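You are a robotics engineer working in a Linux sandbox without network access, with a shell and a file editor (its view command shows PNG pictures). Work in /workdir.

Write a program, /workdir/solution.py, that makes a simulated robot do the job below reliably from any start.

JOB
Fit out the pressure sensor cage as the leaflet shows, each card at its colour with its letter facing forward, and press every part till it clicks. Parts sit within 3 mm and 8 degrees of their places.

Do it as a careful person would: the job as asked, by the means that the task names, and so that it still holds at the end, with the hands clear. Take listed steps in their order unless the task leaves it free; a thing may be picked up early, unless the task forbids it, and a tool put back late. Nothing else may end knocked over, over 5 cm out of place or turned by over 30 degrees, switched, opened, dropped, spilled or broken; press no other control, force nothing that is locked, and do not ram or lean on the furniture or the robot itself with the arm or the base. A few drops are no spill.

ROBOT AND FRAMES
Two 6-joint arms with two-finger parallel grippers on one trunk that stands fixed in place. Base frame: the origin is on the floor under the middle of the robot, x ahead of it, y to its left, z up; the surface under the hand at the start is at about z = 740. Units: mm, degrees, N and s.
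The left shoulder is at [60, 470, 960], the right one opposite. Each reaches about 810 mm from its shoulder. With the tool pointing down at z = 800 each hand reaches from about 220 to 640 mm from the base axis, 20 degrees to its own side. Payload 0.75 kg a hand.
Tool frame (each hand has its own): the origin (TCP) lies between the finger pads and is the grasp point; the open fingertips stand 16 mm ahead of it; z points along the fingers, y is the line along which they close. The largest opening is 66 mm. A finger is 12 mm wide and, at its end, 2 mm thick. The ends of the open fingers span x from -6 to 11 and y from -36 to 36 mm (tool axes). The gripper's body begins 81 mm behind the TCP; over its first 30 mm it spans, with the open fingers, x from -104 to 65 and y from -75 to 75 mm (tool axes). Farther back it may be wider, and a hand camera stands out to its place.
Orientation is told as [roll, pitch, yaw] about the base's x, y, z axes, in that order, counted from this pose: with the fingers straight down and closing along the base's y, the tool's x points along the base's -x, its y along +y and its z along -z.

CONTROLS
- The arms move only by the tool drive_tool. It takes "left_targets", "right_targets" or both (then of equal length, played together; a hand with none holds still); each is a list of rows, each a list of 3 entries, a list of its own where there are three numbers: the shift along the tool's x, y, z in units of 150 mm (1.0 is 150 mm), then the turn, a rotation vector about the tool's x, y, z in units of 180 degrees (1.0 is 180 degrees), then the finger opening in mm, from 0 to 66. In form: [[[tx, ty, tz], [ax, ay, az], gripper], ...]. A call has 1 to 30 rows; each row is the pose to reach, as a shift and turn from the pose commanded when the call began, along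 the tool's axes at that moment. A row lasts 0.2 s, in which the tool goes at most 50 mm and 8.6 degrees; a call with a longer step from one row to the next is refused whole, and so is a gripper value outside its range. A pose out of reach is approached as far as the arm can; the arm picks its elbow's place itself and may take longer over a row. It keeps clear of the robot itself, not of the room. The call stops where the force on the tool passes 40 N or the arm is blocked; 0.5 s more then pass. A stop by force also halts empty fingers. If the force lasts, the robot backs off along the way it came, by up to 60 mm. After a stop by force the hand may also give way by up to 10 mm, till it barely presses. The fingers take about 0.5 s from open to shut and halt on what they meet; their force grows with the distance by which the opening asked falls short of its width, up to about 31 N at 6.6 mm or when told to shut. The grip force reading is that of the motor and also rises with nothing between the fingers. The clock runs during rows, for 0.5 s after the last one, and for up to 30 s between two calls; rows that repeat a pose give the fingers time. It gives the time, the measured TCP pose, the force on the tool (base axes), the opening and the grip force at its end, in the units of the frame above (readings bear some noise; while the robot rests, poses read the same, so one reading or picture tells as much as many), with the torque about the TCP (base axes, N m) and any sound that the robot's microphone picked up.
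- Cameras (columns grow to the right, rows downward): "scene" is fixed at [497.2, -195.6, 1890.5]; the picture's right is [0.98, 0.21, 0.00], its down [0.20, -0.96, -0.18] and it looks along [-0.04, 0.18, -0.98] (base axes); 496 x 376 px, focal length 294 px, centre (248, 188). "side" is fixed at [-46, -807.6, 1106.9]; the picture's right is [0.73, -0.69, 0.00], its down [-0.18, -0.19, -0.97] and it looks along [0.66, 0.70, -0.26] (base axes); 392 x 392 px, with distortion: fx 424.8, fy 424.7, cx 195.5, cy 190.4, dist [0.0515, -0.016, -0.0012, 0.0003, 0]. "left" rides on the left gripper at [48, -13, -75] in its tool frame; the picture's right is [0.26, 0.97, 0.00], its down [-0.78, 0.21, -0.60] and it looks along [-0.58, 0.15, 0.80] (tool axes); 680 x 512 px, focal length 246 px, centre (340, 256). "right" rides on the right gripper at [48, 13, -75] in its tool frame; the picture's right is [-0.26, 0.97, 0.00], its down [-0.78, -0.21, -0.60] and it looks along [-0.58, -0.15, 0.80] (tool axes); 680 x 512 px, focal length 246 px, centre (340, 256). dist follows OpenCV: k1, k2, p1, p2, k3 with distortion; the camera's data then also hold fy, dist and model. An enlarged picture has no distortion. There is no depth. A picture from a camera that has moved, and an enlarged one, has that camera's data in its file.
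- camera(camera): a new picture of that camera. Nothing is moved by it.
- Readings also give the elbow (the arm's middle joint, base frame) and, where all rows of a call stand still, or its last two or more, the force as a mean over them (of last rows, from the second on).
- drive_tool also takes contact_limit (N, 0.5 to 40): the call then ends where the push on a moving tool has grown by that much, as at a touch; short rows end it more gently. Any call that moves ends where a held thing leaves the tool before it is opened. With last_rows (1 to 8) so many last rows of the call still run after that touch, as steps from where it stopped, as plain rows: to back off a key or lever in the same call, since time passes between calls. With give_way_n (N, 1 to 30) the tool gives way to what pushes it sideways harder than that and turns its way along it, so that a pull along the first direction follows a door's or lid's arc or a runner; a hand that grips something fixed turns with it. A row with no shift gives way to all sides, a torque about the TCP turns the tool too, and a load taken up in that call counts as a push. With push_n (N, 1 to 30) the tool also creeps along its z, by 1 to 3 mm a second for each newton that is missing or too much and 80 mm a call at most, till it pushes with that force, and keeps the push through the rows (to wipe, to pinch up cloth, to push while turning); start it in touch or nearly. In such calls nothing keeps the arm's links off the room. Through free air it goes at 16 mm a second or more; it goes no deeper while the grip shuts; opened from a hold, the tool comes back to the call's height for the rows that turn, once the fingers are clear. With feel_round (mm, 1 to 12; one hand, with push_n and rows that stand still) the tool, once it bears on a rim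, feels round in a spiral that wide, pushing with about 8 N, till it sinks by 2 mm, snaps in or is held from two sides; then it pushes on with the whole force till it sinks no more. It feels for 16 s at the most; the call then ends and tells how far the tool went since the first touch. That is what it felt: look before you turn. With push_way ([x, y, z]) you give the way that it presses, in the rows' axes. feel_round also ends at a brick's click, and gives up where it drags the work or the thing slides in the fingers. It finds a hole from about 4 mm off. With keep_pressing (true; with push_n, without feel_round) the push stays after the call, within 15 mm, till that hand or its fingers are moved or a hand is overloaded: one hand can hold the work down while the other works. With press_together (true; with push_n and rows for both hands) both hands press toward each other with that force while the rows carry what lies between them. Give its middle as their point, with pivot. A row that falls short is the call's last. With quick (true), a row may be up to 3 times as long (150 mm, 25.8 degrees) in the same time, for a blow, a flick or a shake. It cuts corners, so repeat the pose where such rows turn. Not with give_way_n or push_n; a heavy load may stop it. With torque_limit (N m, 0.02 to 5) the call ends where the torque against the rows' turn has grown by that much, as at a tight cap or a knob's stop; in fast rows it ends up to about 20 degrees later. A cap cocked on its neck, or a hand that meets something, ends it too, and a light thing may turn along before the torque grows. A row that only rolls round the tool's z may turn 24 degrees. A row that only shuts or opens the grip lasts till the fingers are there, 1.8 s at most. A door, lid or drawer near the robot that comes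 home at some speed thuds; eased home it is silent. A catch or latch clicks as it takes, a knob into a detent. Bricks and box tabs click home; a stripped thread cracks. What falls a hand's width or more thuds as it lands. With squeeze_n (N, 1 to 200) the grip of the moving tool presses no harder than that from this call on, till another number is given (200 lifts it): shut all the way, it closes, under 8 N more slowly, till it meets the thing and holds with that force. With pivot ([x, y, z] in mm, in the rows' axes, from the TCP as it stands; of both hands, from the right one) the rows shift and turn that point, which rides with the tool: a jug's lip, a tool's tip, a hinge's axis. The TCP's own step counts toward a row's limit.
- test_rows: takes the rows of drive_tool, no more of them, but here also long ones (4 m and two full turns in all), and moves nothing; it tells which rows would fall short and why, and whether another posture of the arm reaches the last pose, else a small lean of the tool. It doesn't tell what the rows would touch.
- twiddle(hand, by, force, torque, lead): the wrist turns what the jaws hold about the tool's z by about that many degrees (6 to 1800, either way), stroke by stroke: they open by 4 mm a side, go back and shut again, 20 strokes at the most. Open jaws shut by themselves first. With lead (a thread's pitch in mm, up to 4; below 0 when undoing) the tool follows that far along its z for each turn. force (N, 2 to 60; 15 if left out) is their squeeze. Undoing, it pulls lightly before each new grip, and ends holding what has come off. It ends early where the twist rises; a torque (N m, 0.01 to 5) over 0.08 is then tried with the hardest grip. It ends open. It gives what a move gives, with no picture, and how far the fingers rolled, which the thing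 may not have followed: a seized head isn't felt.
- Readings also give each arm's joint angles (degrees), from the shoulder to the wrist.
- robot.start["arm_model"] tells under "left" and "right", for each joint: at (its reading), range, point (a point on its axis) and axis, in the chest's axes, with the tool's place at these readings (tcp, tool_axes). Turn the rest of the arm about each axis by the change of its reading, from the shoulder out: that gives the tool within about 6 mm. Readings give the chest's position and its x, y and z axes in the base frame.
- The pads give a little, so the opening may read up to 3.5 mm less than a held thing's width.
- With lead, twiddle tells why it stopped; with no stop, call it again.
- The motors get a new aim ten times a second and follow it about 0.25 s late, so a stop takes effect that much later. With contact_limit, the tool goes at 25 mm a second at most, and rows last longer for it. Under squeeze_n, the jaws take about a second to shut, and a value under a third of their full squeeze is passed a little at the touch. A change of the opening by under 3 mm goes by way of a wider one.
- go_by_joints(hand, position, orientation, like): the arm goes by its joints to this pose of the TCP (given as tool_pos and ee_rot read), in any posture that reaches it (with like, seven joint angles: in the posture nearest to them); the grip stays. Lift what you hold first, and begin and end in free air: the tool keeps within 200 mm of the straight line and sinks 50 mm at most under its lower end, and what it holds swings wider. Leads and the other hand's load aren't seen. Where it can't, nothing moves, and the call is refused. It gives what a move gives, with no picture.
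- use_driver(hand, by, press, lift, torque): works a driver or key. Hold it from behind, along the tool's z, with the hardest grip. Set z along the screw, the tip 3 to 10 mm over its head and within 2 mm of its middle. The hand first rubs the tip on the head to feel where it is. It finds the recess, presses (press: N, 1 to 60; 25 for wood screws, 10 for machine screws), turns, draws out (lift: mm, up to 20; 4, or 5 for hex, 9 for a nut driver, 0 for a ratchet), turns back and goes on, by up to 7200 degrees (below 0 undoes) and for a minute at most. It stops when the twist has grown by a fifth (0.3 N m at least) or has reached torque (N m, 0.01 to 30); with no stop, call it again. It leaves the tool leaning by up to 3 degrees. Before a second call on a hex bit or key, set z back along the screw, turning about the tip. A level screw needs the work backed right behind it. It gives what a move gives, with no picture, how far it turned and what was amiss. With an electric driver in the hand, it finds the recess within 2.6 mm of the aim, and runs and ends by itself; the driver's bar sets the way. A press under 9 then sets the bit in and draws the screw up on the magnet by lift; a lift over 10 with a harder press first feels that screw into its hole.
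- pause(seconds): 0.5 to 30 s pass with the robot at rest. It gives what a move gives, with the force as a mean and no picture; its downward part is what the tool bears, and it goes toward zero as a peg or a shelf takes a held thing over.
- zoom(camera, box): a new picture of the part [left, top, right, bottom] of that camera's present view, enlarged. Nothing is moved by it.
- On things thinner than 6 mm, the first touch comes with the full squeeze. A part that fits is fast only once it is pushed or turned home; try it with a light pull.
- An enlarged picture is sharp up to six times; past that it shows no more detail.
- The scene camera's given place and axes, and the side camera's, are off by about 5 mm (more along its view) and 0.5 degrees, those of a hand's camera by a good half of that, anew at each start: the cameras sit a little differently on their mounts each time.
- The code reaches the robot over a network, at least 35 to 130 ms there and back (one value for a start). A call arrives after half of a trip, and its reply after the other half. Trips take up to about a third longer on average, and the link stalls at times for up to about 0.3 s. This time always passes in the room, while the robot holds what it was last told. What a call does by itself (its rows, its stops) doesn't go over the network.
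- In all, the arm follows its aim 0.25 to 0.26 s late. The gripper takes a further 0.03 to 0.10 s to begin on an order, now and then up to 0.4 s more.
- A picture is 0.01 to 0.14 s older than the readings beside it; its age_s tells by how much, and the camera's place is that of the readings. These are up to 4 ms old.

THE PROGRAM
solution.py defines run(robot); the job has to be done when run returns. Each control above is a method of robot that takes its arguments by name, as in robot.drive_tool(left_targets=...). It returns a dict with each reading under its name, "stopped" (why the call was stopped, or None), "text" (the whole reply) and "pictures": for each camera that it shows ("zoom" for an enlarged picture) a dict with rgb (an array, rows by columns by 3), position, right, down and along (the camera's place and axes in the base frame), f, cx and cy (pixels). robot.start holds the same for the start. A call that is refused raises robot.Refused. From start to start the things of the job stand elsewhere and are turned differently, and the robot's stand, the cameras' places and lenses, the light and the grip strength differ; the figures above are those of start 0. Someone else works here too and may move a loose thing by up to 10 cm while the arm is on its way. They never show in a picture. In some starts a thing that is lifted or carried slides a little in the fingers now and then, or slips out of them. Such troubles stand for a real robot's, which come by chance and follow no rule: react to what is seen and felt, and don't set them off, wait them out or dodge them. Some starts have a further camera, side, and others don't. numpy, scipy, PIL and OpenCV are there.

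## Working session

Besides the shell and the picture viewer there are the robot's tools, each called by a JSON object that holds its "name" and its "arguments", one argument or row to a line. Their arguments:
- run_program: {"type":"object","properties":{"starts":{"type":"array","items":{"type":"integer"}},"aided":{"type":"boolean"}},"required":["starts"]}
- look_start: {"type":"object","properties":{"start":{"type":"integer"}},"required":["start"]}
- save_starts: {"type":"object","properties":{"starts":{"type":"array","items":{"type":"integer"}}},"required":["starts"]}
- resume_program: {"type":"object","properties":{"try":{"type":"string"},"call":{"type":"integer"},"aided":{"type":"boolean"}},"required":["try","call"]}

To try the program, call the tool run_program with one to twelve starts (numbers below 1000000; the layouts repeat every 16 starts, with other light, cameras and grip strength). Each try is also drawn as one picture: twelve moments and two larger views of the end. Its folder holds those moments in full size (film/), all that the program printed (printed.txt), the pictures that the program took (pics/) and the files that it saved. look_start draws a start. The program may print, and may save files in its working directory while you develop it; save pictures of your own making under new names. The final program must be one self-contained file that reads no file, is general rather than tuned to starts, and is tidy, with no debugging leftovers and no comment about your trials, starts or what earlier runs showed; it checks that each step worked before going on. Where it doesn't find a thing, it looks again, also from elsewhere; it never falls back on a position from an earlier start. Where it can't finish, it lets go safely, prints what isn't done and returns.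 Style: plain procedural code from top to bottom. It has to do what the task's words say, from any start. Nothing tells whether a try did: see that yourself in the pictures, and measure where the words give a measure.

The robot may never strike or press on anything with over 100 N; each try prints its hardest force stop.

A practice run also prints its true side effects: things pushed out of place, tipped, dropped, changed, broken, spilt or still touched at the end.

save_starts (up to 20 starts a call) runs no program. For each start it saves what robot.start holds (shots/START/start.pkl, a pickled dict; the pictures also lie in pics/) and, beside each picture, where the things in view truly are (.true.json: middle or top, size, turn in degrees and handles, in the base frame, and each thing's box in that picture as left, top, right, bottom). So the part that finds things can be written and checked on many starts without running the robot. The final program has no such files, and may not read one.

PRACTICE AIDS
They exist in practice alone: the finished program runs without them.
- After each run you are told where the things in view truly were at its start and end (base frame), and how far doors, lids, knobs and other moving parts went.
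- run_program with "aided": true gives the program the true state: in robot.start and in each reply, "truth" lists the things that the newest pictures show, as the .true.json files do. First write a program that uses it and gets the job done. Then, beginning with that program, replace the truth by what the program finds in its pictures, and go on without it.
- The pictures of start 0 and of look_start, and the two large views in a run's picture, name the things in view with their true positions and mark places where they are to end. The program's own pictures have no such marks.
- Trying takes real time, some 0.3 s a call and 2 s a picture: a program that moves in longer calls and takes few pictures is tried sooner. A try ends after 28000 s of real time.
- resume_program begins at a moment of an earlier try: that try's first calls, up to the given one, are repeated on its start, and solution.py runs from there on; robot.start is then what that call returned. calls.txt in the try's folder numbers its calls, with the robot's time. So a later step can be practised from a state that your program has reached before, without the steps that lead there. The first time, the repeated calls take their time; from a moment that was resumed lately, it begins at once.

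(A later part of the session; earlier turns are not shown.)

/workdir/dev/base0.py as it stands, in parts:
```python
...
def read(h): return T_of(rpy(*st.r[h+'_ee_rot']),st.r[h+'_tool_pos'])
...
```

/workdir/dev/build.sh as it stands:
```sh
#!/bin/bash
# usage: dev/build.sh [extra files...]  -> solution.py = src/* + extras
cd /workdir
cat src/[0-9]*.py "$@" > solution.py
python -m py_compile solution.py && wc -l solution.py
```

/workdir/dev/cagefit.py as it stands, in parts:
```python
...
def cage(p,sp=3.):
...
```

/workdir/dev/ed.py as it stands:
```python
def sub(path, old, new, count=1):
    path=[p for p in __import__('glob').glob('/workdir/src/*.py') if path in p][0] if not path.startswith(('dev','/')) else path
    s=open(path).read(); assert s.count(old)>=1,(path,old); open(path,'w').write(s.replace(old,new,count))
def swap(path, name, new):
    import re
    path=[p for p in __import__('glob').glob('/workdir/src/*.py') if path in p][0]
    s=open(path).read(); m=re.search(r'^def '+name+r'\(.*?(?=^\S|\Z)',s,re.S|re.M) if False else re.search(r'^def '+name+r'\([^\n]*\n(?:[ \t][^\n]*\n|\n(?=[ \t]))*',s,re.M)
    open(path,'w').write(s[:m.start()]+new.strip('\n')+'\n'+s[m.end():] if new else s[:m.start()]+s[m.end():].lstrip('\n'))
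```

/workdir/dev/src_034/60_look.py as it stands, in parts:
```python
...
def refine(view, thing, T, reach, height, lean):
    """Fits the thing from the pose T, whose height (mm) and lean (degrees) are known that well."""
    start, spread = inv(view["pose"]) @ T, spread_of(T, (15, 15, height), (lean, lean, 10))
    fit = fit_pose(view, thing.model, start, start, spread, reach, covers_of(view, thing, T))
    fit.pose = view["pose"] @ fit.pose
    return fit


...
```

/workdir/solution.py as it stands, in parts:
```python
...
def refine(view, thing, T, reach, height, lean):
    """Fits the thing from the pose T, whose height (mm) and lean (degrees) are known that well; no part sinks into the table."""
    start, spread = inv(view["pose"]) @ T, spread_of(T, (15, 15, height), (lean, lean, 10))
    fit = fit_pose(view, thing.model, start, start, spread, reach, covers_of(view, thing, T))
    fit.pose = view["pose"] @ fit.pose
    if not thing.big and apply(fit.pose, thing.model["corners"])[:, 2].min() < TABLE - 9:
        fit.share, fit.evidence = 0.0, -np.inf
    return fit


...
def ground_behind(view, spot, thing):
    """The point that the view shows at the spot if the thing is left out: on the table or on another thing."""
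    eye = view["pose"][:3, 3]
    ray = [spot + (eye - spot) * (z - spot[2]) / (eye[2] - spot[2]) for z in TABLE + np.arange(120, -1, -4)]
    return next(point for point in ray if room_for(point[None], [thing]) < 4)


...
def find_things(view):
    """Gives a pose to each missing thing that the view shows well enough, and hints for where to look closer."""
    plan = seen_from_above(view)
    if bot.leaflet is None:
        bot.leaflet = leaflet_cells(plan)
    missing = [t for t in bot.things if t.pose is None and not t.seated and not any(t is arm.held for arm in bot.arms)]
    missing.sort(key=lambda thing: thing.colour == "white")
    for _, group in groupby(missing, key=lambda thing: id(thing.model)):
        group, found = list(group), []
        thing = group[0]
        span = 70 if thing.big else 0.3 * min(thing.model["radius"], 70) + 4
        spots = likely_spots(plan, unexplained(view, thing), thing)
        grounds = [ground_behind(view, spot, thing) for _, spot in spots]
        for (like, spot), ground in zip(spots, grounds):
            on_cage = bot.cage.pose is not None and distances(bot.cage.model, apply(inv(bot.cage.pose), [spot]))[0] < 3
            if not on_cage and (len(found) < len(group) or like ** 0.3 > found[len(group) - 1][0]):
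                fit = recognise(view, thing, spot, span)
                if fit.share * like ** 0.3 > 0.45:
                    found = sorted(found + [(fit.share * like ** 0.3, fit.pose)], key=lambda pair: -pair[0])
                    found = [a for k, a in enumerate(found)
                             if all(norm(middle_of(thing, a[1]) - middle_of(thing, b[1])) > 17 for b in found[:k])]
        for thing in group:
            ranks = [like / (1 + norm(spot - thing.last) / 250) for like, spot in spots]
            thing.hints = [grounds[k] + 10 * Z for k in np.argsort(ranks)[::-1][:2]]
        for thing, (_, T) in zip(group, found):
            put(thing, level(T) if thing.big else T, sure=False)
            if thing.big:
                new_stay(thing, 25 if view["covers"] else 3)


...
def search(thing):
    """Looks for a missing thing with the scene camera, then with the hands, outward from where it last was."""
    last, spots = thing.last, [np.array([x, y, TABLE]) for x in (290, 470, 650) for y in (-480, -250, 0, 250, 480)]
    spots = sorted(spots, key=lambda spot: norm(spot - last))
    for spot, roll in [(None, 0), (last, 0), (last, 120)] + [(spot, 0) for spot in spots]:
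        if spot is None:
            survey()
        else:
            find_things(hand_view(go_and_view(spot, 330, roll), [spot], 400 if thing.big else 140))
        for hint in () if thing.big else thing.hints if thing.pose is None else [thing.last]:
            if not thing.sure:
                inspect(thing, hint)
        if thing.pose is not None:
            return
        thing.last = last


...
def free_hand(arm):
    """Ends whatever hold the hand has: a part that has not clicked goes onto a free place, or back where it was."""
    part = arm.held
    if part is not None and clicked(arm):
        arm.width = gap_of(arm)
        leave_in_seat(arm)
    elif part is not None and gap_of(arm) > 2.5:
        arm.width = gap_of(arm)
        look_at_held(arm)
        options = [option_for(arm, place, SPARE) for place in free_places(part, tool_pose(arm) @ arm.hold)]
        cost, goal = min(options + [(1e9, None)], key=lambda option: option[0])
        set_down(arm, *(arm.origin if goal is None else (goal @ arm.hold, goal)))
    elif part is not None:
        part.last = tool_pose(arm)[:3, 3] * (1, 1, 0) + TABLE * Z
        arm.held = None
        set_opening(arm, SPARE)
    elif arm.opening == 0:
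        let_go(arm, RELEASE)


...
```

View /workdir/runs/040_start142/film.png

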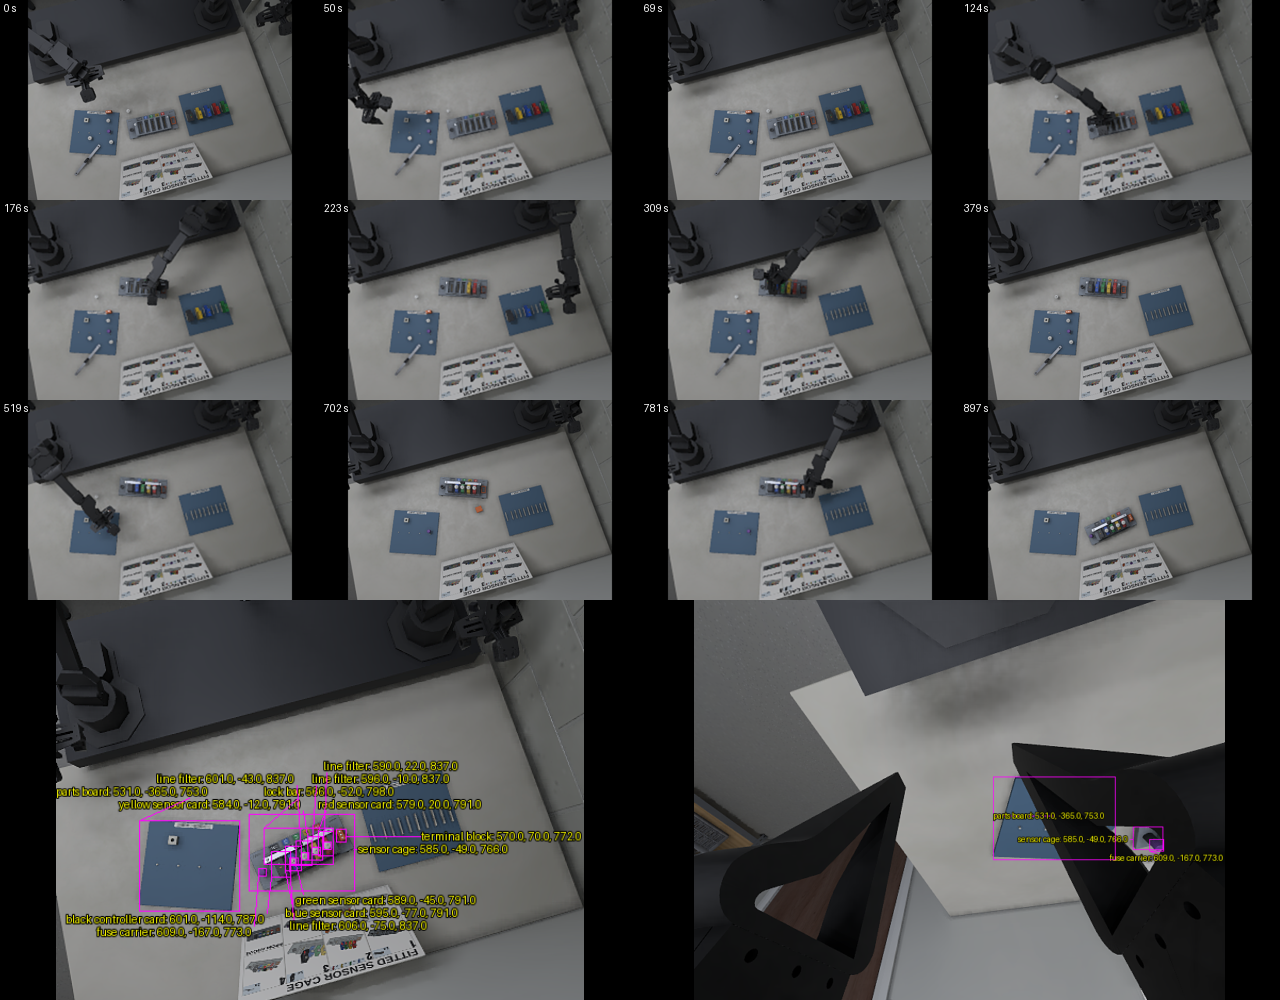

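```bash
cd /workdir && ls src && dev/build.sh && head -20 solution.py && python - <<'EOF'
import ast,re,collections,builtins
s=open('solution.py').read(); t=ast.parse(s)
loads=collections.Counter(n.id for n in ast.walk(t) if isinstance(n,ast.Name) and isinstance(n.ctx,ast.Load))
tops=[]
for n in t.body:
    if isinstance(n,(ast.FunctionDef,ast.ClassDef)): tops.append(n.name)
    elif isinstance(n,ast.Assign): tops+=[x.id for x in ast.walk(n) if isinstance(x,ast.Name) and isinstance(x.ctx,ast.Store)]
    elif isinstance(n,(ast.Import,ast.ImportFrom)): tops+=[a.asname or a.name for a in n.names]
print('unused',[n for n in tops if not loads[n]]); print('twice',[n for n,c in collections.Counter(tops).items() if c>1])
for f in [n for n in t.body if isinstance(n,ast.FunctionDef)]:
    st={x.id for x in ast.walk(f) if isinstance(x,ast.Name) and isinstance(x.ctx,ast.Store)}|{a.arg for x in ast.walk(f) if isinstance(x,ast.arguments) for a in x.args+x.kwonlyargs+[v for v in (x.vararg,x.kwarg) if v]}
    st|={x.name for x in ast.walk(f) if isinstance(x,(ast.FunctionDef,ast.ExceptHandler)) and x.name}
    ld={x.id for x in ast.walk(f) if isinstance(x,ast.Name) and isinstance(x.ctx,ast.Load)}
    un=st-ld-{'_',f.name}; miss=ld-st-set(tops)-set(dir(builtins))
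    if un or miss: print(f.name,'unused',un,'undefined',miss)
print('longest',max(map(len,s.split('\n'))),'over 130:',sum(len(l)>130 for l in s.split('\n')))
print(re.findall(r'.*(?:open\(|pickle|truth|print\(|debug|TODO|trial|start \d).*',s))
EOF
grep -n "  # \|^# " solution.py | cut -c1-170
```

```text
10_geom.py
20_model.py
30_vision.py
40_parts.py
50_arm.py
55_room.py
60_look.py
65_find.py
70_plan.py
80_handle.py
85_fit.py
88_cage.py
90_job.py
2111 solution.py
import re
from functools import lru_cache
from itertools import groupby, product
from types import SimpleNamespace

import cv2
import numpy as np
from scipy.optimize import least_squares
from scipy.spatial import ConvexHull
from scipy.spatial.transform import Rotation

# ---------------------------------------------------------------- poses
# A pose is a 4 x 4 matrix; lengths are in mm and angles in degrees.

X, Y, Z = np.eye(3)
DOWN = np.diag([-1.0, 1.0, -1.0])  # tool axes with the fingers straight down
inv = np.linalg.inv
norm = np.linalg.norm


unused ['run']
twice []
find_things unused {'ground'} undefined set()
free_hand unused {'cost'} undefined set()
longest 131 over 130: 1
['def footprint(thing, T):', '                if gap_to_things(footprint(part, T), [part]) > 35 and not (barred and barred(part, T)):', '    return any(cv2.pointPolygonTest(way, point, False) >= 0 for point in footprint(part, T)[::5, :2].tolist())', '            print(f"Trouble: {trouble}.")', '    print("Not done: " + "; ".join(undone) + "." if undone else "All parts are fitted and have clicked.")']
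12:# ---------------------------------------------------------------- poses
13:# A pose is a 4 x 4 matrix; lengths are in mm and angles in degrees.
16:DOWN = np.diag([-1.0, 1.0, -1.0])  # tool axes with the fingers straight down
70:# ---------------------------------------------------------------- shape models
71:# A model holds solids (for hiding) and sample points on its edges (for fitting).
72:# Each sample is a row: point, tangent, the two faces' normals, rounding, hue, weight.
215:# ---------------------------------------------------------------- fitting models to pictures
216:# A view is a picture with its lens; poses of things are given in the camera's frame here.
353:# ---------------------------------------------------------------- the things of the job
357:# What the colours look like from above, beside a table of grey 140.
382:# The cage's frame: on the table under the plate's middle, x toward its back, y to the left.
432:# The parts' frames: at the middle of the foot, with the axes that they have in the cage.
456:    rows[(np.abs(rows[:, 1]) > 103.9) | (norm(rows[:, 9:12], axis=1) < 0.5), 16] = 5  # the ends and the holes tell most
543:# ---------------------------------------------------------------- the arms
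544:# Joint angles here are: heading, shoulder, elbow, forearm roll, wrist pitch, wrist roll.
546:bot = SimpleNamespace()  # the robot, its last reading, its arms and the things on the table
654:# ---------------------------------------------------------------- moving
655:# A joint's aim leads the joint by its sag, which is learnt, and by the slack taken up in its dead band.
657:PLAY = np.array([0.24, 0.6, 0.2, 0.08, 0.12, 0.18])  # half of each dead band
659:STIFFNESS = np.array([1.0, 4.0, 2.6, 1.0, 1.15, 0.2])  # N m for a degree
783:# ---------------------------------------------------------------- room for the hand
785:STAND = np.array([178.0, 838.0])  # the front and the top of the robot's stand
786:WALL = 680.0  # the hands go no farther to the left, where a wall stands beside the table
787:SPAN = 596.0  # the farthest that the wrist is sent from the shoulder
788:BACK_OFF = 45.0  # how far behind a hold the hand comes and goes
895:# ---------------------------------------------------------------- looking with a hand
898:BEST_VIEW = unit((-0.27, 0, 0.96))  # from a hand's camera, just past the fingertips
1064:# ---------------------------------------------------------------- finding things on the table
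1067:PLAN = np.dstack([*np.mgrid[190:880:CELL, -660:660:CELL], np.full((345, 660), TABLE + 15)])  # a grid over the table
1174:    if not thing.big:  # what runs far along the table is its edge
1340:# ---------------------------------------------------------------- choosing how to hold and where to set down
1342:SPARE = 12.0  # how much wider than a thing the fingers come at it
1343:RELEASE = 7.0  # how much wider they open to let go of it
1344:STOP_COST = 30.0  # for setting a part down and taking it anew
1345:MAKESHIFT = 100.0  # the cost of a hold that is only good for moving a part to a better place
1346:PADS, TIPS = np.array([(3.0, 0, 8), (3.0, 0, 16)])  # the middles of the grip and of the fingertips, in the tool frame
1347:HULL = hand_points(0)[ConvexHull(hand_points(0)).vertices]  # the outermost points of the shut hand
1459:    def ambiguous(place):  # which end of the terminal block has the screws shows only when it stands
1503:# ---------------------------------------------------------------- taking and setting down
1678:# ---------------------------------------------------------------- fitting a part
1917:# ---------------------------------------------------------------- moving the cage
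1918:# Where it stands, the hands reach the cage only at a slant, so it is drawn near for the work and pushed back after it.
2039:# ---------------------------------------------------------------- the job
```

```bash
cd /workdir && cat > dev/e1.py <<'EOF'
exec(open('dev/ed.py').read())
sub('10_', 'import re\n', '''"""Fits out the pressure sensor cage.

The program finds the things by fitting shape models to the pictures and learns each arm's error from its own camera.
It draws the cage near, fits the cards, the lock bar, the filters, the terminal block and the fuse carrier in the
leaflet's order, presses each till it clicks, and pushes the cage back to where it stood.
"""

import re
''')
sub('65_', '''        grounds = [ground_behind(view, spot, thing) for _, spot in spots]
        for (like, spot), ground in zip(spots, grounds):
''', '''        grounds = [ground_behind(view, spot, thing) for _, spot in spots]
        for like, spot in spots:
''')
sub('80_', '        cost, goal = min(options', '        _, goal = min(options')
sub('60_', '''"""Fits the thing from the pose T, whose height (mm) and lean (degrees) are known that well; no part sinks into the table."""''',
 '''"""Fits the thing from the pose T, whose height (mm) and lean (degrees) are known that well.

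    A fit that sinks a part into the table counts for nothing.
    """''')
sub('65_', '''        for hint in () if thing.big else thing.hints if thing.pose is None else [thing.last]:
            if not thing.sure:
''', '''        for hint in thing.hints if thing.pose is None else [thing.last]:
            if not thing.sure and not thing.big:
''')
EOF
python dev/e1.py && dev/build.sh && python -c "
import solution; print(solution.run)" && rm -rf __pycache__ && cp -r src dev/src_041 && cp solution.py dev/solution_041.py && diff -r src dev/src_040 | grep -c '^[<>]'
```

```text
2121 solution.py
<function run at 0x7f5a39e7f920>
20
```

{"name": "run_program", "arguments": {
  "starts": [150,151,152,153,154,155,156,157,158,159,160,162]
}}

```text
start 150: the program ran to its end; ended at 831 s after 521 calls; force stops 0; side effects: none; picture: runs/041_start150/film.png
truly, at the start (base frame, mm): sensor cage middle [580.0, -49.0, 766.0], turned -92.0 degrees; red sensor card middle [588.0, 320.0, 785.0], turned -90.0 degrees; yellow sensor card middle [588.0, 220.0, 785.0], turned -90.0 degrees; green sensor card middle [588.0, 370.0, 785.0], turned -90.0 degrees; blue sensor card middle [588.0, 270.0, 785.0], turned -90.0 degrees; black controller card middle [576.0, 168.0, 781.0], turned -90.0 degrees; lock bar middle [565.0, -351.0, 765.0], turned 173.0 degrees; line filter middle [520.0, -241.0, 765.0], turned 35.0 degrees; line filter middle [514.0, -547.0, 757.0], turned -45.0 degrees; line filter middle [743.0, -331.0, 757.0], turned 141.0 degrees; line filter middle [346.0, -281.0, 757.0], turned 177.0 degrees; terminal block middle [466.0, -194.0, 748.0], turned 139.0 degrees; fuse carrier middle [385.0, -289.0, 749.0], turned -87.0 degrees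; parts board middle [578.0, -350.0, 753.0], turned -90.0 degrees
truly, at the end (base frame, mm): sensor cage middle [573.0, -54.0, 766.0], turned -89.0 degrees; red sensor card middle [577.0, 15.0, 791.0], turned -89.0 degrees; yellow sensor card middle [578.0, -17.0, 791.0], turned -88.0 degrees; green sensor card middle [579.0, -51.0, 791.0], turned -89.0 degrees; blue sensor card middle [579.0, -83.0, 791.0], turned -89.0 degrees; black controller card middle [580.0, -120.0, 788.0], turned -89.0 degrees; lock bar middle [555.0, -55.0, 798.0], turned -89.0 degrees; line filter middle [591.0, -51.0, 837.0], turned 81.0 degrees; line filter middle [591.0, -83.0, 837.0], turned 48.0 degrees; line filter middle [590.0, -17.0, 837.0], turned -126.0 degrees; line filter middle [589.0, 15.0, 837.0], turned -149.0 degrees; terminal block middle [576.0, 66.0, 772.0], turned -89.0 degrees; fuse carrier middle [581.0, -174.0, 773.0], turned 29.0 degrees
All parts are fitted and have clicked.

start 151: the program ran to its end; ended at 903 s after 603 calls; force stops 0; side effects: none; picture: runs/041_start151/film.png
truly, at the start (base frame, mm): sensor cage middle [581.0, -33.0, 766.0], turned -83.0 degrees; red sensor card middle [583.0, 330.0, 785.0], turned -91.0 degrees; yellow sensor card middle [581.0, 230.0, 785.0], turned -91.0 degrees; green sensor card middle [583.0, 380.0, 785.0], turned -91.0 degrees; blue sensor card middle [582.0, 280.0, 785.0], turned -91.0 degrees; black controller card middle [652.0, 191.0, 781.0], turned 88.0 degrees; lock bar middle [500.0, -341.0, 765.0], turned 178.0 degrees; line filter middle [599.0, -295.0, 765.0], turned 25.0 degrees; line filter middle [408.0, -386.0, 757.0], turned -137.0 degrees; line filter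 middle [603.0, -493.0, 757.0], turned -74.0 degrees; line filter middle [697.0, -502.0, 757.0], turned -59.0 degrees; terminal block middle [766.0, -337.0, 758.0], turned -60.0 degrees; fuse carrier middle [575.0, -245.0, 765.0], turned 159.0 degrees; parts board middle [572.0, 280.0, 750.0], turned -91.0 degrees; parts board middle [578.0, -350.0, 753.0], turned -90.0 degrees
truly, at the end (base frame, mm): sensor cage middle [562.0, -40.0, 766.0], turned -96.0 degrees; red sensor card middle [575.0, 29.0, 791.0], turned -96.0 degrees; yellow sensor card middle [572.0, -4.0, 791.0], turned -96.0 degrees; green sensor card middle [568.0, -37.0, 791.0], turned -96.0 degrees; blue sensor card middle [565.0, -70.0, 791.0], turned -95.0 degrees; black controller card middle [561.0, -106.0, 787.0], turned -96.0 degrees; lock bar middle [544.0, -38.0, 798.0], turned -96.0 degrees; line filter middle [587.0, 28.0, 837.0], turned 61.0 degrees; line filter middle [577.0, -72.0, 837.0], turned -100.0 degrees; line filter middle [583.0, -6.0, 837.0], turned 67.0 degrees; line filter middle [580.0, -38.0, 837.0], turned 35.0 degrees; terminal block middle [580.0, 79.0, 772.0], turned -97.0 degrees; fuse carrier middle [556.0, -160.0, 773.0], turned -127.0 degrees
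All parts are fitted and have clicked.

start 152: the program ran to its end; ended at 833 s after 564 calls; force stops 0; side effects: none; picture: runs/041_start152/film.png
truly, at the start (base frame, mm): sensor cage middle [584.0, 46.0, 766.0], turned -93.0 degrees; red sensor card middle [588.0, 420.0, 785.0], turned -90.0 degrees; yellow sensor card middle [588.0, 320.0, 785.0], turned -90.0 degrees; green sensor card middle [588.0, 470.0, 785.0], turned -90.0 degrees; blue sensor card middle [588.0, 370.0, 785.0], turned -90.0 degrees; black controller card middle [667.0, 269.0, 781.0], turned 75.0 degrees; lock bar middle [729.0, -272.0, 762.0], turned -58.0 degrees; line filter middle [533.0, -362.0, 765.0], turned 100.0 degrees; line filter middle [654.0, -428.0, 757.0], turned 122.0 degrees; line filter middle [553.0, -437.0, 757.0], turned 113.0 degrees; line filter middle [413.0, -230.0, 757.0], turned -143.0 degrees; terminal block middle [512.0, -229.0, 766.0], turned -139.0 degrees; fuse carrier middle [611.0, -374.0, 765.0], turned 97.0 degrees; parts board middle [578.0, -250.0, 753.0], turned -90.0 degrees; parts board middle [578.0, 370.0, 750.0], turned -90.0 degrees
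truly, at the end (base frame, mm): sensor cage middle [595.0, 52.0, 766.0], turned -87.0 degrees; red sensor card middle [597.0, 122.0, 791.0], turned -87.0 degrees; yellow sensor card middle [599.0, 89.0, 791.0], turned -87.0 degrees; green sensor card middle [601.0, 56.0, 791.0], turned -88.0 degrees; blue sensor card middle [602.0, 23.0, 791.0], turned -87.0 degrees; black controller card middle [604.0, -13.0, 788.0], turned -87.0 degrees; lock bar middle [577.0, 51.0, 798.0], turned -87.0 degrees; line filter middle [611.0, 89.0, 837.0], turned 141.0 degrees; line filter middle [613.0, 57.0, 837.0], turned 177.0 degrees; line filter middle [614.0, 22.0, 837.0], turned 166.0 degrees; line filter middle [609.0, 123.0, 837.0], turned 150.0 degrees; terminal block middle [595.0, 172.0, 772.0], turned -87.0 degrees; fuse carrier middle [607.0, -68.0, 774.0], turned -167.0 degrees; parts board middle [578.0, 370.0, 750.0], turned -90.0 degrees
All parts are fitted and have clicked.

start 153: the program ran to its end; ended at 899 s after 627 calls; force stops 0; side effects: none; picture: runs/041_start153/film.png
truly, at the start (base frame, mm): sensor cage middle [578.0, 10.0, 766.0], turned -90.0 degrees; red sensor card middle [575.0, 373.0, 785.0], turned -92.0 degrees; yellow sensor card middle [572.0, 273.0, 785.0], turned -92.0 degrees; green sensor card middle [576.0, 423.0, 785.0], turned -92.0 degrees; blue sensor card middle [573.0, 323.0, 785.0], turned -92.0 degrees; black controller card middle [628.0, 206.0, 781.0], turned 152.0 degrees; lock bar middle [412.0, -435.0, 757.0], turned -18.0 degrees; line filter middle [516.0, -185.0, 765.0], turned 50.0 degrees; line filter middle [397.0, -196.0, 757.0], turned -122.0 degrees; line filter middle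 [541.0, -295.0, 765.0], turned 173.0 degrees; line filter middle [690.0, -292.0, 765.0], turned -177.0 degrees; terminal block middle [726.0, -397.0, 756.0], turned -109.0 degrees; fuse carrier middle [489.0, -141.0, 757.0], turned 20.0 degrees; parts board middle [578.0, -300.0, 753.0], turned -90.0 degrees
truly, at the end (base frame, mm): sensor cage middle [584.0, 14.0, 766.0], turned -92.0 degrees; red sensor card middle [591.0, 84.0, 791.0], turned -92.0 degrees; yellow sensor card middle [590.0, 51.0, 791.0], turned -92.0 degrees; green sensor card middle [589.0, 18.0, 791.0], turned -93.0 degrees; blue sensor card middle [588.0, -15.0, 791.0], turned -92.0 degrees; black controller card middle [587.0, -52.0, 787.0], turned -91.0 degrees; lock bar middle [565.0, 15.0, 798.0], turned 88.0 degrees; line filter middle [603.0, 82.0, 838.0], turned 85.0 degrees; line filter middle [600.0, -15.0, 837.0], turned -82.0 degrees; line filter middle [602.0, 51.0, 837.0], turned -134.0 degrees; line filter middle [601.0, 17.0, 837.0], turned -140.0 degrees; terminal block middle [593.0, 134.0, 772.0], turned -90.0 degrees; fuse carrier middle [585.0, -106.0, 773.0], turned 80.0 degrees
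All parts are fitted and have clicked.

start 154: the program ran to its end; ended at 879 s after 620 calls; force stops 0; side effects: none; picture: runs/041_start154/film.png
truly, at the start (base frame, mm): sensor cage middle [582.0, 13.0, 766.0], turned -91.0 degrees; red sensor card middle [588.0, 370.0, 785.0], turned -90.0 degrees; yellow sensor card middle [588.0, 270.0, 785.0], turned -90.0 degrees; green sensor card middle [588.0, 420.0, 785.0], turned -90.0 degrees; blue sensor card middle [588.0, 320.0, 785.0], turned -90.0 degrees; black controller card middle [678.0, 252.0, 781.0], turned -172.0 degrees; lock bar middle [658.0, -300.0, 765.0], turned -90.0 degrees; line filter middle [696.0, -351.0, 765.0], turned 45.0 degrees; line filter middle [486.0, -139.0, 757.0], turned -23.0 degrees; line filter middle [462.0, -207.0, 765.0], turned 90.0 degrees; line filter middle [365.0, -156.0, 757.0], turned -123.0 degrees; terminal block middle [495.0, -404.0, 766.0], turned -90.0 degrees; fuse carrier middle [545.0, -467.0, 757.0], turned -78.0 degrees; parts board middle [578.0, -300.0, 753.0], turned -90.0 degrees
truly, at the end (base frame, mm): sensor cage middle [601.0, 19.0, 766.0], turned -95.0 degrees; red sensor card middle [613.0, 88.0, 791.0], turned -95.0 degrees; yellow sensor card middle [610.0, 55.0, 791.0], turned -94.0 degrees; green sensor card middle [607.0, 23.0, 791.0], turned -94.0 degrees; blue sensor card middle [604.0, -11.0, 791.0], turned -95.0 degrees; black controller card middle [601.0, -47.0, 787.0], turned -95.0 degrees; lock bar middle [583.0, 21.0, 798.0], turned -95.0 degrees; line filter middle [619.0, 22.0, 837.0], turned 91.0 degrees; line filter middle [621.0, 54.0, 837.0], turned -25.0 degrees; line filter middle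 [624.0, 87.0, 837.0], turned 99.0 degrees; line filter middle [616.0, -12.0, 838.0], turned -91.0 degrees; terminal block middle [617.0, 138.0, 772.0], turned 86.0 degrees; fuse carrier middle [596.0, -101.0, 773.0], turned 38.0 degrees
All parts are fitted and have clicked.

start 155: the program ran to its end; ended at 875 s after 587 calls; force stops 0; side effects: none; picture: runs/041_start155/film.png
truly, at the start (base frame, mm): sensor cage middle [584.0, 18.0, 766.0], turned -88.0 degrees; red sensor card middle [587.0, 364.0, 785.0], turned -89.0 degrees; yellow sensor card middle [589.0, 264.0, 785.0], turned -89.0 degrees; green sensor card middle [586.0, 414.0, 785.0], turned -89.0 degrees; blue sensor card middle [588.0, 314.0, 785.0], turned -89.0 degrees; black controller card middle [590.0, 212.0, 781.0], turned -89.0 degrees; lock bar middle [709.0, -242.0, 764.0], turned 180.0 degrees; line filter middle [469.0, -381.0, 765.0], turned -174.0 degrees; line filter middle [370.0, -139.0, 757.0], turned 178.0 degrees; line filter middle [576.0, -282.0, 765.0], turned 25.0 degrees; line filter middle [515.0, -491.0, 757.0], turned -60.0 degrees; terminal block middle [433.0, -111.0, 758.0], turned -133.0 degrees; fuse carrier middle [509.0, -305.0, 765.0], turned -27.0 degrees; parts board middle [578.0, -300.0, 753.0], turned -90.0 degrees
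truly, at the end (base frame, mm): sensor cage middle [591.0, 16.0, 766.0], turned -90.0 degrees; red sensor card middle [597.0, 85.0, 791.0], turned -90.0 degrees; yellow sensor card middle [597.0, 53.0, 791.0], turned -90.0 degrees; green sensor card middle [596.0, 19.0, 791.0], turned -90.0 degrees; blue sensor card middle [596.0, -14.0, 791.0], turned -90.0 degrees; black controller card middle [596.0, -50.0, 787.0], turned -90.0 degrees; lock bar middle [572.0, 16.0, 798.0], turned 90.0 degrees; line filter middle [609.0, 84.0, 837.0], turned -122.0 degrees; line filter middle [608.0, 18.0, 837.0], turned 58.0 degrees; line filter middle [609.0, 53.0, 837.0], turned 49.0 degrees; line filter middle [608.0, -15.0, 837.0], turned -12.0 degrees; terminal block middle [597.0, 136.0, 772.0], turned -90.0 degrees; fuse carrier middle [596.0, -104.0, 773.0], turned 56.0 degrees
Trouble: the filter of the green card is not where it was.
All parts are fitted and have clicked.

start 156: the program ran to its end; ended at 869 s after 632 calls; force stops 0; side effects: none; picture: runs/041_start156/film.png
truly, at the start (base frame, mm): sensor cage middle [580.0, -59.0, 766.0], turned -85.0 degrees; red sensor card middle [588.0, 320.0, 785.0], turned -90.0 degrees; yellow sensor card middle [588.0, 220.0, 785.0], turned -90.0 degrees; green sensor card middle [588.0, 370.0, 785.0], turned -90.0 degrees; blue sensor card middle [588.0, 270.0, 785.0], turned -90.0 degrees; black controller card middle [588.0, 168.0, 781.0], turned -90.0 degrees; lock bar middle [484.0, -239.0, 765.0], turned -4.0 degrees; line filter middle [689.0, -129.0, 757.0], turned -82.0 degrees; line filter middle [400.0, -156.0, 757.0], turned 148.0 degrees; line filter middle [557.0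, -514.0, 757.0], turned -150.0 degrees; line filter middle [490.0, -344.0, 765.0], turned 78.0 degrees; terminal block middle [778.0, -327.0, 758.0], turned 18.0 degrees; fuse carrier middle [608.0, -279.0, 765.0], turned -176.0 degrees; parts board middle [578.0, -350.0, 753.0], turned -90.0 degrees; parts board middle [578.0, 270.0, 750.0], turned -90.0 degrees
truly, at the end (base frame, mm): sensor cage middle [591.0, -67.0, 766.0], turned -88.0 degrees; red sensor card middle [594.0, 2.0, 791.0], turned -88.0 degrees; yellow sensor card middle [595.0, -30.0, 791.0], turned -88.0 degrees; green sensor card middle [596.0, -63.0, 791.0], turned -88.0 degrees; blue sensor card middle [597.0, -96.0, 791.0], turned -88.0 degrees; black controller card middle [598.0, -133.0, 787.0], turned -88.0 degrees; lock bar middle [572.0, -68.0, 798.0], turned 92.0 degrees; line filter middle [608.0, -62.0, 837.0], turned 19.0 degrees; line filter middle [607.0, -30.0, 837.0], turned -179.0 degrees; line filter middle [609.0, -96.0, 837.0], turned -92.0 degrees; line filter middle [606.0, 2.0, 837.0], turned 121.0 degrees; terminal block middle [593.0, 53.0, 772.0], turned 91.0 degrees; fuse carrier middle [600.0, -187.0, 773.0], turned -103.0 degrees
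All parts are fitted and have clicked.

start 157: the program ran to its end; ended at 800 s after 526 calls; force stops 0; side effects: none; picture: runs/041_start157/film.png
truly, at the start (base frame, mm): sensor cage middle [578.0, -48.0, 766.0], turned -87.0 degrees; red sensor card middle [588.0, 320.0, 785.0], turned -90.0 degrees; yellow sensor card middle [588.0, 220.0, 785.0], turned -90.0 degrees; green sensor card middle [588.0, 370.0, 785.0], turned -90.0 degrees; blue sensor card middle [588.0, 270.0, 785.0], turned -90.0 degrees; black controller card middle [651.0, 149.0, 781.0], turned -144.0 degrees; lock bar middle [765.0, -421.0, 757.0], turned 90.0 degrees; line filter middle [686.0, -514.0, 757.0], turned 40.0 degrees; line filter middle [454.0, -107.0, 757.0], turned -8.0 degrees; line filter middle [604.0, -293.0, 765.0], turned -162.0 degrees; line filter middle [471.0, -367.0, 765.0], turned -49.0 degrees; terminal block middle [511.0, -241.0, 766.0], turned 104.0 degrees; fuse carrier middle [483.0, -214.0, 757.0], turned 158.0 degrees; parts board middle [577.0, -338.0, 753.0], turned -91.0 degrees; parts board middle [578.0, 270.0, 750.0], turned -90.0 degrees
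truly, at the end (base frame, mm): sensor cage middle [583.0, -54.0, 766.0], turned -86.0 degrees; red sensor card middle [583.0, 16.0, 791.0], turned -86.0 degrees; yellow sensor card middle [586.0, -17.0, 791.0], turned -86.0 degrees; green sensor card middle [588.0, -50.0, 791.0], turned -86.0 degrees; blue sensor card middle [590.0, -82.0, 791.0], turned -86.0 degrees; black controller card middle [593.0, -119.0, 787.0], turned -86.0 degrees; lock bar middle [564.0, -55.0, 798.0], turned 95.0 degrees; line filter middle [600.0, -49.0, 837.0], turned 132.0 degrees; line filter middle [598.0, -16.0, 837.0], turned 16.0 degrees; line filter middle [595.0, 17.0, 837.0], turned -111.0 degrees; line filter middle [602.0, -81.0, 837.0], turned 6.0 degrees; terminal block middle [579.0, 66.0, 772.0], turned 94.0 degrees; fuse carrier middle [597.0, -173.0, 773.0], turned 159.0 degrees
All parts are fitted and have clicked.

start 158: the program ran to its end; ended at 778 s after 541 calls; force stops 0; side effects: none; picture: runs/041_start158/film.png
truly, at the start (base frame, mm): sensor cage middle [577.0, -39.0, 766.0], turned -93.0 degrees; red sensor card middle [592.0, 329.0, 785.0], turned -91.0 degrees; yellow sensor card middle [590.0, 229.0, 785.0], turned -91.0 degrees; green sensor card middle [593.0, 379.0, 785.0], turned -91.0 degrees; blue sensor card middle [591.0, 279.0, 785.0], turned -91.0 degrees; black controller card middle [589.0, 177.0, 781.0], turned -91.0 degrees; lock bar middle [670.0, -436.0, 763.0], turned 125.0 degrees; line filter middle [467.0, -151.0, 757.0], turned -151.0 degrees; line filter middle [611.0, -284.0, 765.0], turned -62.0 degrees; line filter middle [558.0, -393.0, 765.0], turned 96.0 degrees; line filter middle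 [491.0, -272.0, 765.0], turned 170.0 degrees; terminal block middle [444.0, -257.0, 766.0], turned -9.0 degrees; fuse carrier middle [550.0, -281.0, 765.0], turned 67.0 degrees; parts board middle [531.0, -366.0, 753.0], turned -109.0 degrees
truly, at the end (base frame, mm): sensor cage middle [585.0, -47.0, 766.0], turned -86.0 degrees; red sensor card middle [586.0, 23.0, 791.0], turned -86.0 degrees; yellow sensor card middle [588.0, -10.0, 791.0], turned -86.0 degrees; green sensor card middle [590.0, -42.0, 791.0], turned -86.0 degrees; blue sensor card middle [592.0, -76.0, 791.0], turned -86.0 degrees; black controller card middle [594.0, -112.0, 787.0], turned -87.0 degrees; lock bar middle [566.0, -48.0, 798.0], turned 94.0 degrees; line filter middle [604.0, -76.0, 837.0], turned -117.0 degrees; line filter middle [600.0, -10.0, 837.0], turned -17.0 degrees; line filter middle [598.0, 23.0, 837.0], turned 171.0 degrees; line filter middle [602.0, -42.0, 837.0], turned -149.0 degrees; terminal block middle [583.0, 73.0, 772.0], turned -86.0 degrees; fuse carrier middle [598.0, -166.0, 774.0], turned 168.0 degrees; parts board middle [531.0, -366.0, 753.0], turned -109.0 degrees
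All parts are fitted and have clicked.

start 159: the program ran to its end; ended at 864 s after 626 calls; force stops 0; side effects: none; picture: runs/041_start159/film.png
truly, at the start (base frame, mm): sensor cage middle [578.0, -40.0, 766.0], turned -90.0 degrees; red sensor card middle [588.0, 320.0, 785.0], turned -90.0 degrees; yellow sensor card middle [588.0, 220.0, 785.0], turned -90.0 degrees; green sensor card middle [588.0, 370.0, 785.0], turned -90.0 degrees; blue sensor card middle [588.0, 270.0, 785.0], turned -90.0 degrees; black controller card middle [588.0, 168.0, 781.0], turned -90.0 degrees; lock bar middle [753.0, -371.0, 762.0], turned 28.0 degrees; line filter middle [677.0, -177.0, 757.0], turned -145.0 degrees; line filter middle [476.0, -278.0, 765.0], turned -60.0 degrees; line filter middle [436.0, -445.0, 757.0], turned -167.0 degrees; line filter middle [572.0, -374.0, 765.0], turned -141.0 degrees; terminal block middle [614.0, -269.0, 766.0], turned -17.0 degrees; fuse carrier middle [545.0, -438.0, 765.0], turned 165.0 degrees; parts board middle [578.0, -350.0, 753.0], turned -90.0 degrees
truly, at the end (base frame, mm): sensor cage middle [581.0, -47.0, 766.0], turned -89.0 degrees; red sensor card middle [586.0, 23.0, 791.0], turned -90.0 degrees; yellow sensor card middle [587.0, -10.0, 791.0], turned -89.0 degrees; green sensor card middle [587.0, -43.0, 791.0], turned -89.0 degrees; blue sensor card middle [587.0, -76.0, 791.0], turned -90.0 degrees; black controller card middle [587.0, -112.0, 788.0], turned -90.0 degrees; lock bar middle [563.0, -47.0, 798.0], turned -89.0 degrees; line filter middle [598.0, 23.0, 837.0], turned -155.0 degrees; line filter middle [599.0, -76.0, 837.0], turned -20.0 degrees; line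 filter middle [599.0, -9.0, 837.0], turned -104.0 degrees; line filter middle [599.0, -43.0, 837.0], turned -79.0 degrees; terminal block middle [586.0, 73.0, 772.0], turned 91.0 degrees; fuse carrier middle [588.0, -167.0, 773.0], turned -97.0 degrees
Trouble: the cage is not where it was.
All parts are fitted and have clicked.

start 160: the program ran to its end; ended at 698 s after 502 calls; force stops 0; side effects: none; picture: runs/041_start160/film.png
truly, at the start (base frame, mm): sensor cage middle [584.0, 54.0, 766.0], turned -94.0 degrees; red sensor card middle [589.0, 413.0, 785.0], turned -90.0 degrees; yellow sensor card middle [590.0, 313.0, 785.0], turned -90.0 degrees; green sensor card middle [589.0, 463.0, 785.0], turned -90.0 degrees; blue sensor card middle [590.0, 363.0, 785.0], turned -90.0 degrees; black controller card middle [590.0, 261.0, 781.0], turned -90.0 degrees; lock bar middle [570.0, -440.0, 757.0], turned -12.0 degrees; line filter middle [401.0, -106.0, 757.0], turned 124.0 degrees; line filter middle [637.0, -343.0, 765.0], turned 154.0 degrees; line filter middle [475.0, -286.0, 765.0], turned -78.0 degrees; line filter middle [486.0, -244.0, 765.0], turned -40.0 degrees; terminal block middle [396.0, -316.0, 758.0], turned -170.0 degrees; fuse carrier middle [414.0, -57.0, 757.0], turned -111.0 degrees; parts board middle [578.0, -250.0, 753.0], turned -90.0 degrees; parts board middle [580.0, 363.0, 750.0], turned -90.0 degrees
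truly, at the end (base frame, mm): sensor cage middle [582.0, 57.0, 766.0], turned -85.0 degrees; red sensor card middle [582.0, 127.0, 791.0], turned -85.0 degrees; yellow sensor card middle [585.0, 95.0, 791.0], turned -85.0 degrees; green sensor card middle [587.0, 62.0, 791.0], turned -85.0 degrees; blue sensor card middle [590.0, 28.0, 791.0], turned -85.0 degrees; black controller card middle [593.0, -8.0, 787.0], turned -85.0 degrees; lock bar middle [564.0, 56.0, 798.0], turned 95.0 degrees; line filter middle [602.0, 28.0, 837.0], turned 151.0 degrees; line filter middle [599.0, 63.0, 837.0], turned -144.0 degrees; line filter middle [597.0, 96.0, 837.0], turned -34.0 degrees; line filter middle [594.0, 128.0, 837.0], turned -145.0 degrees; terminal block middle [578.0, 177.0, 772.0], turned 95.0 degrees; fuse carrier middle [597.0, -62.0, 773.0], turned -36.0 degrees
All parts are fitted and have clicked.

start 162: the program ran to its end; ended at 139 s after 110 calls; force stops 0; side effects: none; picture: runs/041_start162/film.png
truly, at the start (base frame, mm): sensor cage middle [583.0, -39.0, 766.0], turned -91.0 degrees; red sensor card middle [587.0, 314.0, 785.0], turned -87.0 degrees; yellow sensor card middle [592.0, 214.0, 785.0], turned -87.0 degrees; green sensor card middle [584.0, 364.0, 785.0], turned -87.0 degrees; blue sensor card middle [589.0, 264.0, 785.0], turned -87.0 degrees; black controller card middle [685.0, 164.0, 781.0], turned 11.0 degrees; lock bar middle [747.0, -362.0, 762.0], turned -52.0 degrees; line filter middle [400.0, -74.0, 757.0], turned -91.0 degrees; line filter middle [468.0, -326.0, 765.0], turned -89.0 degrees; line filter middle [354.0, -245.0, 757.0], turned 1.0 degrees; line filter middle [669.0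, -518.0, 750.0], turned 1.0 degrees; terminal block middle [396.0, -1.0, 758.0], turned -77.0 degrees; fuse carrier middle [390.0, -248.0, 749.0], turned -91.0 degrees; parts board middle [578.0, -350.0, 753.0], turned -90.0 degrees
truly, at the end (base frame, mm): sensor cage middle [583.0, -39.0, 766.0], turned -91.0 degrees; red sensor card middle [587.0, 314.0, 785.0], turned -87.0 degrees; yellow sensor card middle [592.0, 214.0, 785.0], turned -87.0 degrees; green sensor card middle [584.0, 364.0, 785.0], turned -87.0 degrees; blue sensor card middle [589.0, 264.0, 785.0], turned -87.0 degrees; black controller card middle [685.0, 164.0, 781.0], turned 11.0 degrees; lock bar middle [747.0, -362.0, 762.0], turned -52.0 degrees; line filter middle [400.0, -74.0, 757.0], turned -91.0 degrees; line filter middle [468.0, -326.0, 765.0], turned -89.0 degrees; line filter middle [354.0, -245.0, 757.0], turned 1.0 degrees; line filter middle [669.0, -518.0, 750.0], turned 1.0 degrees; terminal block middle [396.0, -1.0, 758.0], turned -77.0 degrees; fuse carrier middle [390.0, -248.0, 749.0], turned -91.0 degrees
Not done: the red card is not fitted; the yellow card is not fitted; the green card is not fitted; the blue card is not fitted; the black card is not fitted; the lock bar is not fitted; the filter of the red card is not fitted; the filter of the yellow card is not fitted; the filter of the green card is not fitted; the filter of the blue card is not fitted; the terminal block is not fitted; the fuse carrier is not fitted.
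```

```bash
cd /workdir; ls runs/041_start162 runs/041_start162/pics | head -80; cat runs/041_start162/printed.txt; cut -c1-160 runs/041_start162/calls.txt | head -120
```

```text
runs/041_start162:
calls.txt
film
film.png
pics
printed.txt
solution.py

runs/041_start162/pics:
000_left.json
000_left.png
000_right.json
000_right.png
000_scene.json
000_scene.png
000_side.json
000_side.png
004_scene.json
004_scene.png
005_zoom.json
005_zoom.png
006_zoom.json
006_zoom.png
007_zoom.json
007_zoom.png
008_zoom.json
008_zoom.png
009_zoom.json
009_zoom.png
010_zoom.json
010_zoom.png
011_zoom.json
011_zoom.png
012_zoom.json
012_zoom.png
013_zoom.json
013_zoom.png
014_zoom.json
014_zoom.png
015_zoom.json
015_zoom.png
016_zoom.json
016_zoom.png
017_zoom.json
017_zoom.png
020_zoom.json
020_zoom.png
022_zoom.json
022_zoom.png
025_zoom.json
025_zoom.png
027_zoom.json
027_zoom.png
030_zoom.json
030_zoom.png
032_zoom.json
032_zoom.png
035_scene.json
035_scene.png
036_zoom.json
036_zoom.png
037_zoom.json
037_zoom.png
038_zoom.json
038_zoom.png
039_zoom.json
039_zoom.png
040_zoom.json
040_zoom.png
041_zoom.json
041_zoom.png
042_zoom.json
042_zoom.png
043_zoom.json
043_zoom.png
044_zoom.json
044_zoom.png
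045_zoom.json
045_zoom.png
046_zoom.json
Not done: the red card is not fitted; the yellow card is not fitted; the green card is not fitted; the blue card is not fitted; the black card is not fitted; the lock bar is not fitted; the filter of the red card is not fitted; the filter of the yellow card is not fitted; the filter of the green card is not fitted; the filter of the blue card is not fitted; the terminal block is not fitted; the fuse carrier is not fitted.
1 3.4 s drive_tool
2 5.8 s drive_tool
3 5.9 s camera
4 6.2 s zoom
5 6.3 s zoom
6 6.4 s zoom
7 6.6 s zoom
8 6.7 s zoom
9 6.9 s zoom
10 7.0 s zoom
11 7.1 s zoom
12 7.3 s zoom
13 7.4 s zoom
14 7.5 s zoom
15 7.6 s zoom
16 7.8 s zoom
17 24.4 s drive_tool
18 24.5 s zoom
19 27.7 s drive_tool
20 27.9 s zoom
21 33.7 s drive_tool
22 33.8 s zoom
23 36.2 s drive_tool
24 36.3 s zoom
25 39.8 s drive_tool
26 40.1 s zoom
27 43.9 s drive_tool
28 44.0 s zoom
29 48.0 s drive_tool
30 48.1 s camera
31 48.4 s zoom
32 48.5 s zoom
33 48.6 s zoom
34 48.7 s zoom
35 48.8 s zoom
36 49.0 s zoom
37 49.1 s zoom
38 49.2 s zoom
39 49.4 s zoom
40 49.5 s zoom
41 49.6 s zoom
42 49.7 s zoom
43 49.9 s zoom
44 55.0 s drive_tool
45 55.1 s zoom
46 58.3 s drive_tool
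47 58.4 s zoom
48 63.9 s drive_tool
49 64.0 s zoom
50 66.4 s drive_tool
51 66.5 s zoom
52 70.0 s drive_tool
53 70.1 s zoom
54 73.7 s drive_tool
55 73.8 s zoom
56 77.7 s drive_tool
57 77.8 s camera
58 78.1 s zoom
59 78.2 s zoom
60 78.3 s zoom
61 78.4 s zoom
62 78.5 s zoom
63 78.7 s zoom
64 78.8 s zoom
65 78.9 s zoom
66 79.0 s zoom
67 79.2 s zoom
68 79.3 s zoom
69 79.4 s zoom
70 79.5 s zoom
71 84.9 s drive_tool
72 85.0 s zoom
73 88.2 s drive_tool
74 88.3 s zoom
75 94.0 s drive_tool
76 94.2 s zoom
77 96.7 s drive_tool
78 96.8 s zoom
79 100.2 s drive_tool
80 100.3 s zoom
81 104.1 s drive_tool
82 104.2 s zoom
83 108.5 s drive_tool
84 108.6 s camera
85 108.8 s zoom
86 108.9 s zoom
87 109.1 s zoom
88 109.2 s zoom
89 109.3 s zoom
90 109.4 s zoom
91 109.5 s zoom
92 109.7 s zoom
93 109.8 s zoom
94 110.0 s zoom
95 110.1 s zoom
96 110.2 s zoom
97 110.3 s zoom
98 115.8 s drive_tool
99 115.9 s zoom
100 119.0 s drive_tool
101 119.2 s zoom
102 125.0 s drive_tool
103 125.1 s zoom
104 127.5 s drive_tool
105 127.6 s zoom
106 131.1 s drive_tool
107 131.2 s zoom
108 135.1 s drive_tool
109 135.2 s zoom
110 139.4 s drive_tool
```

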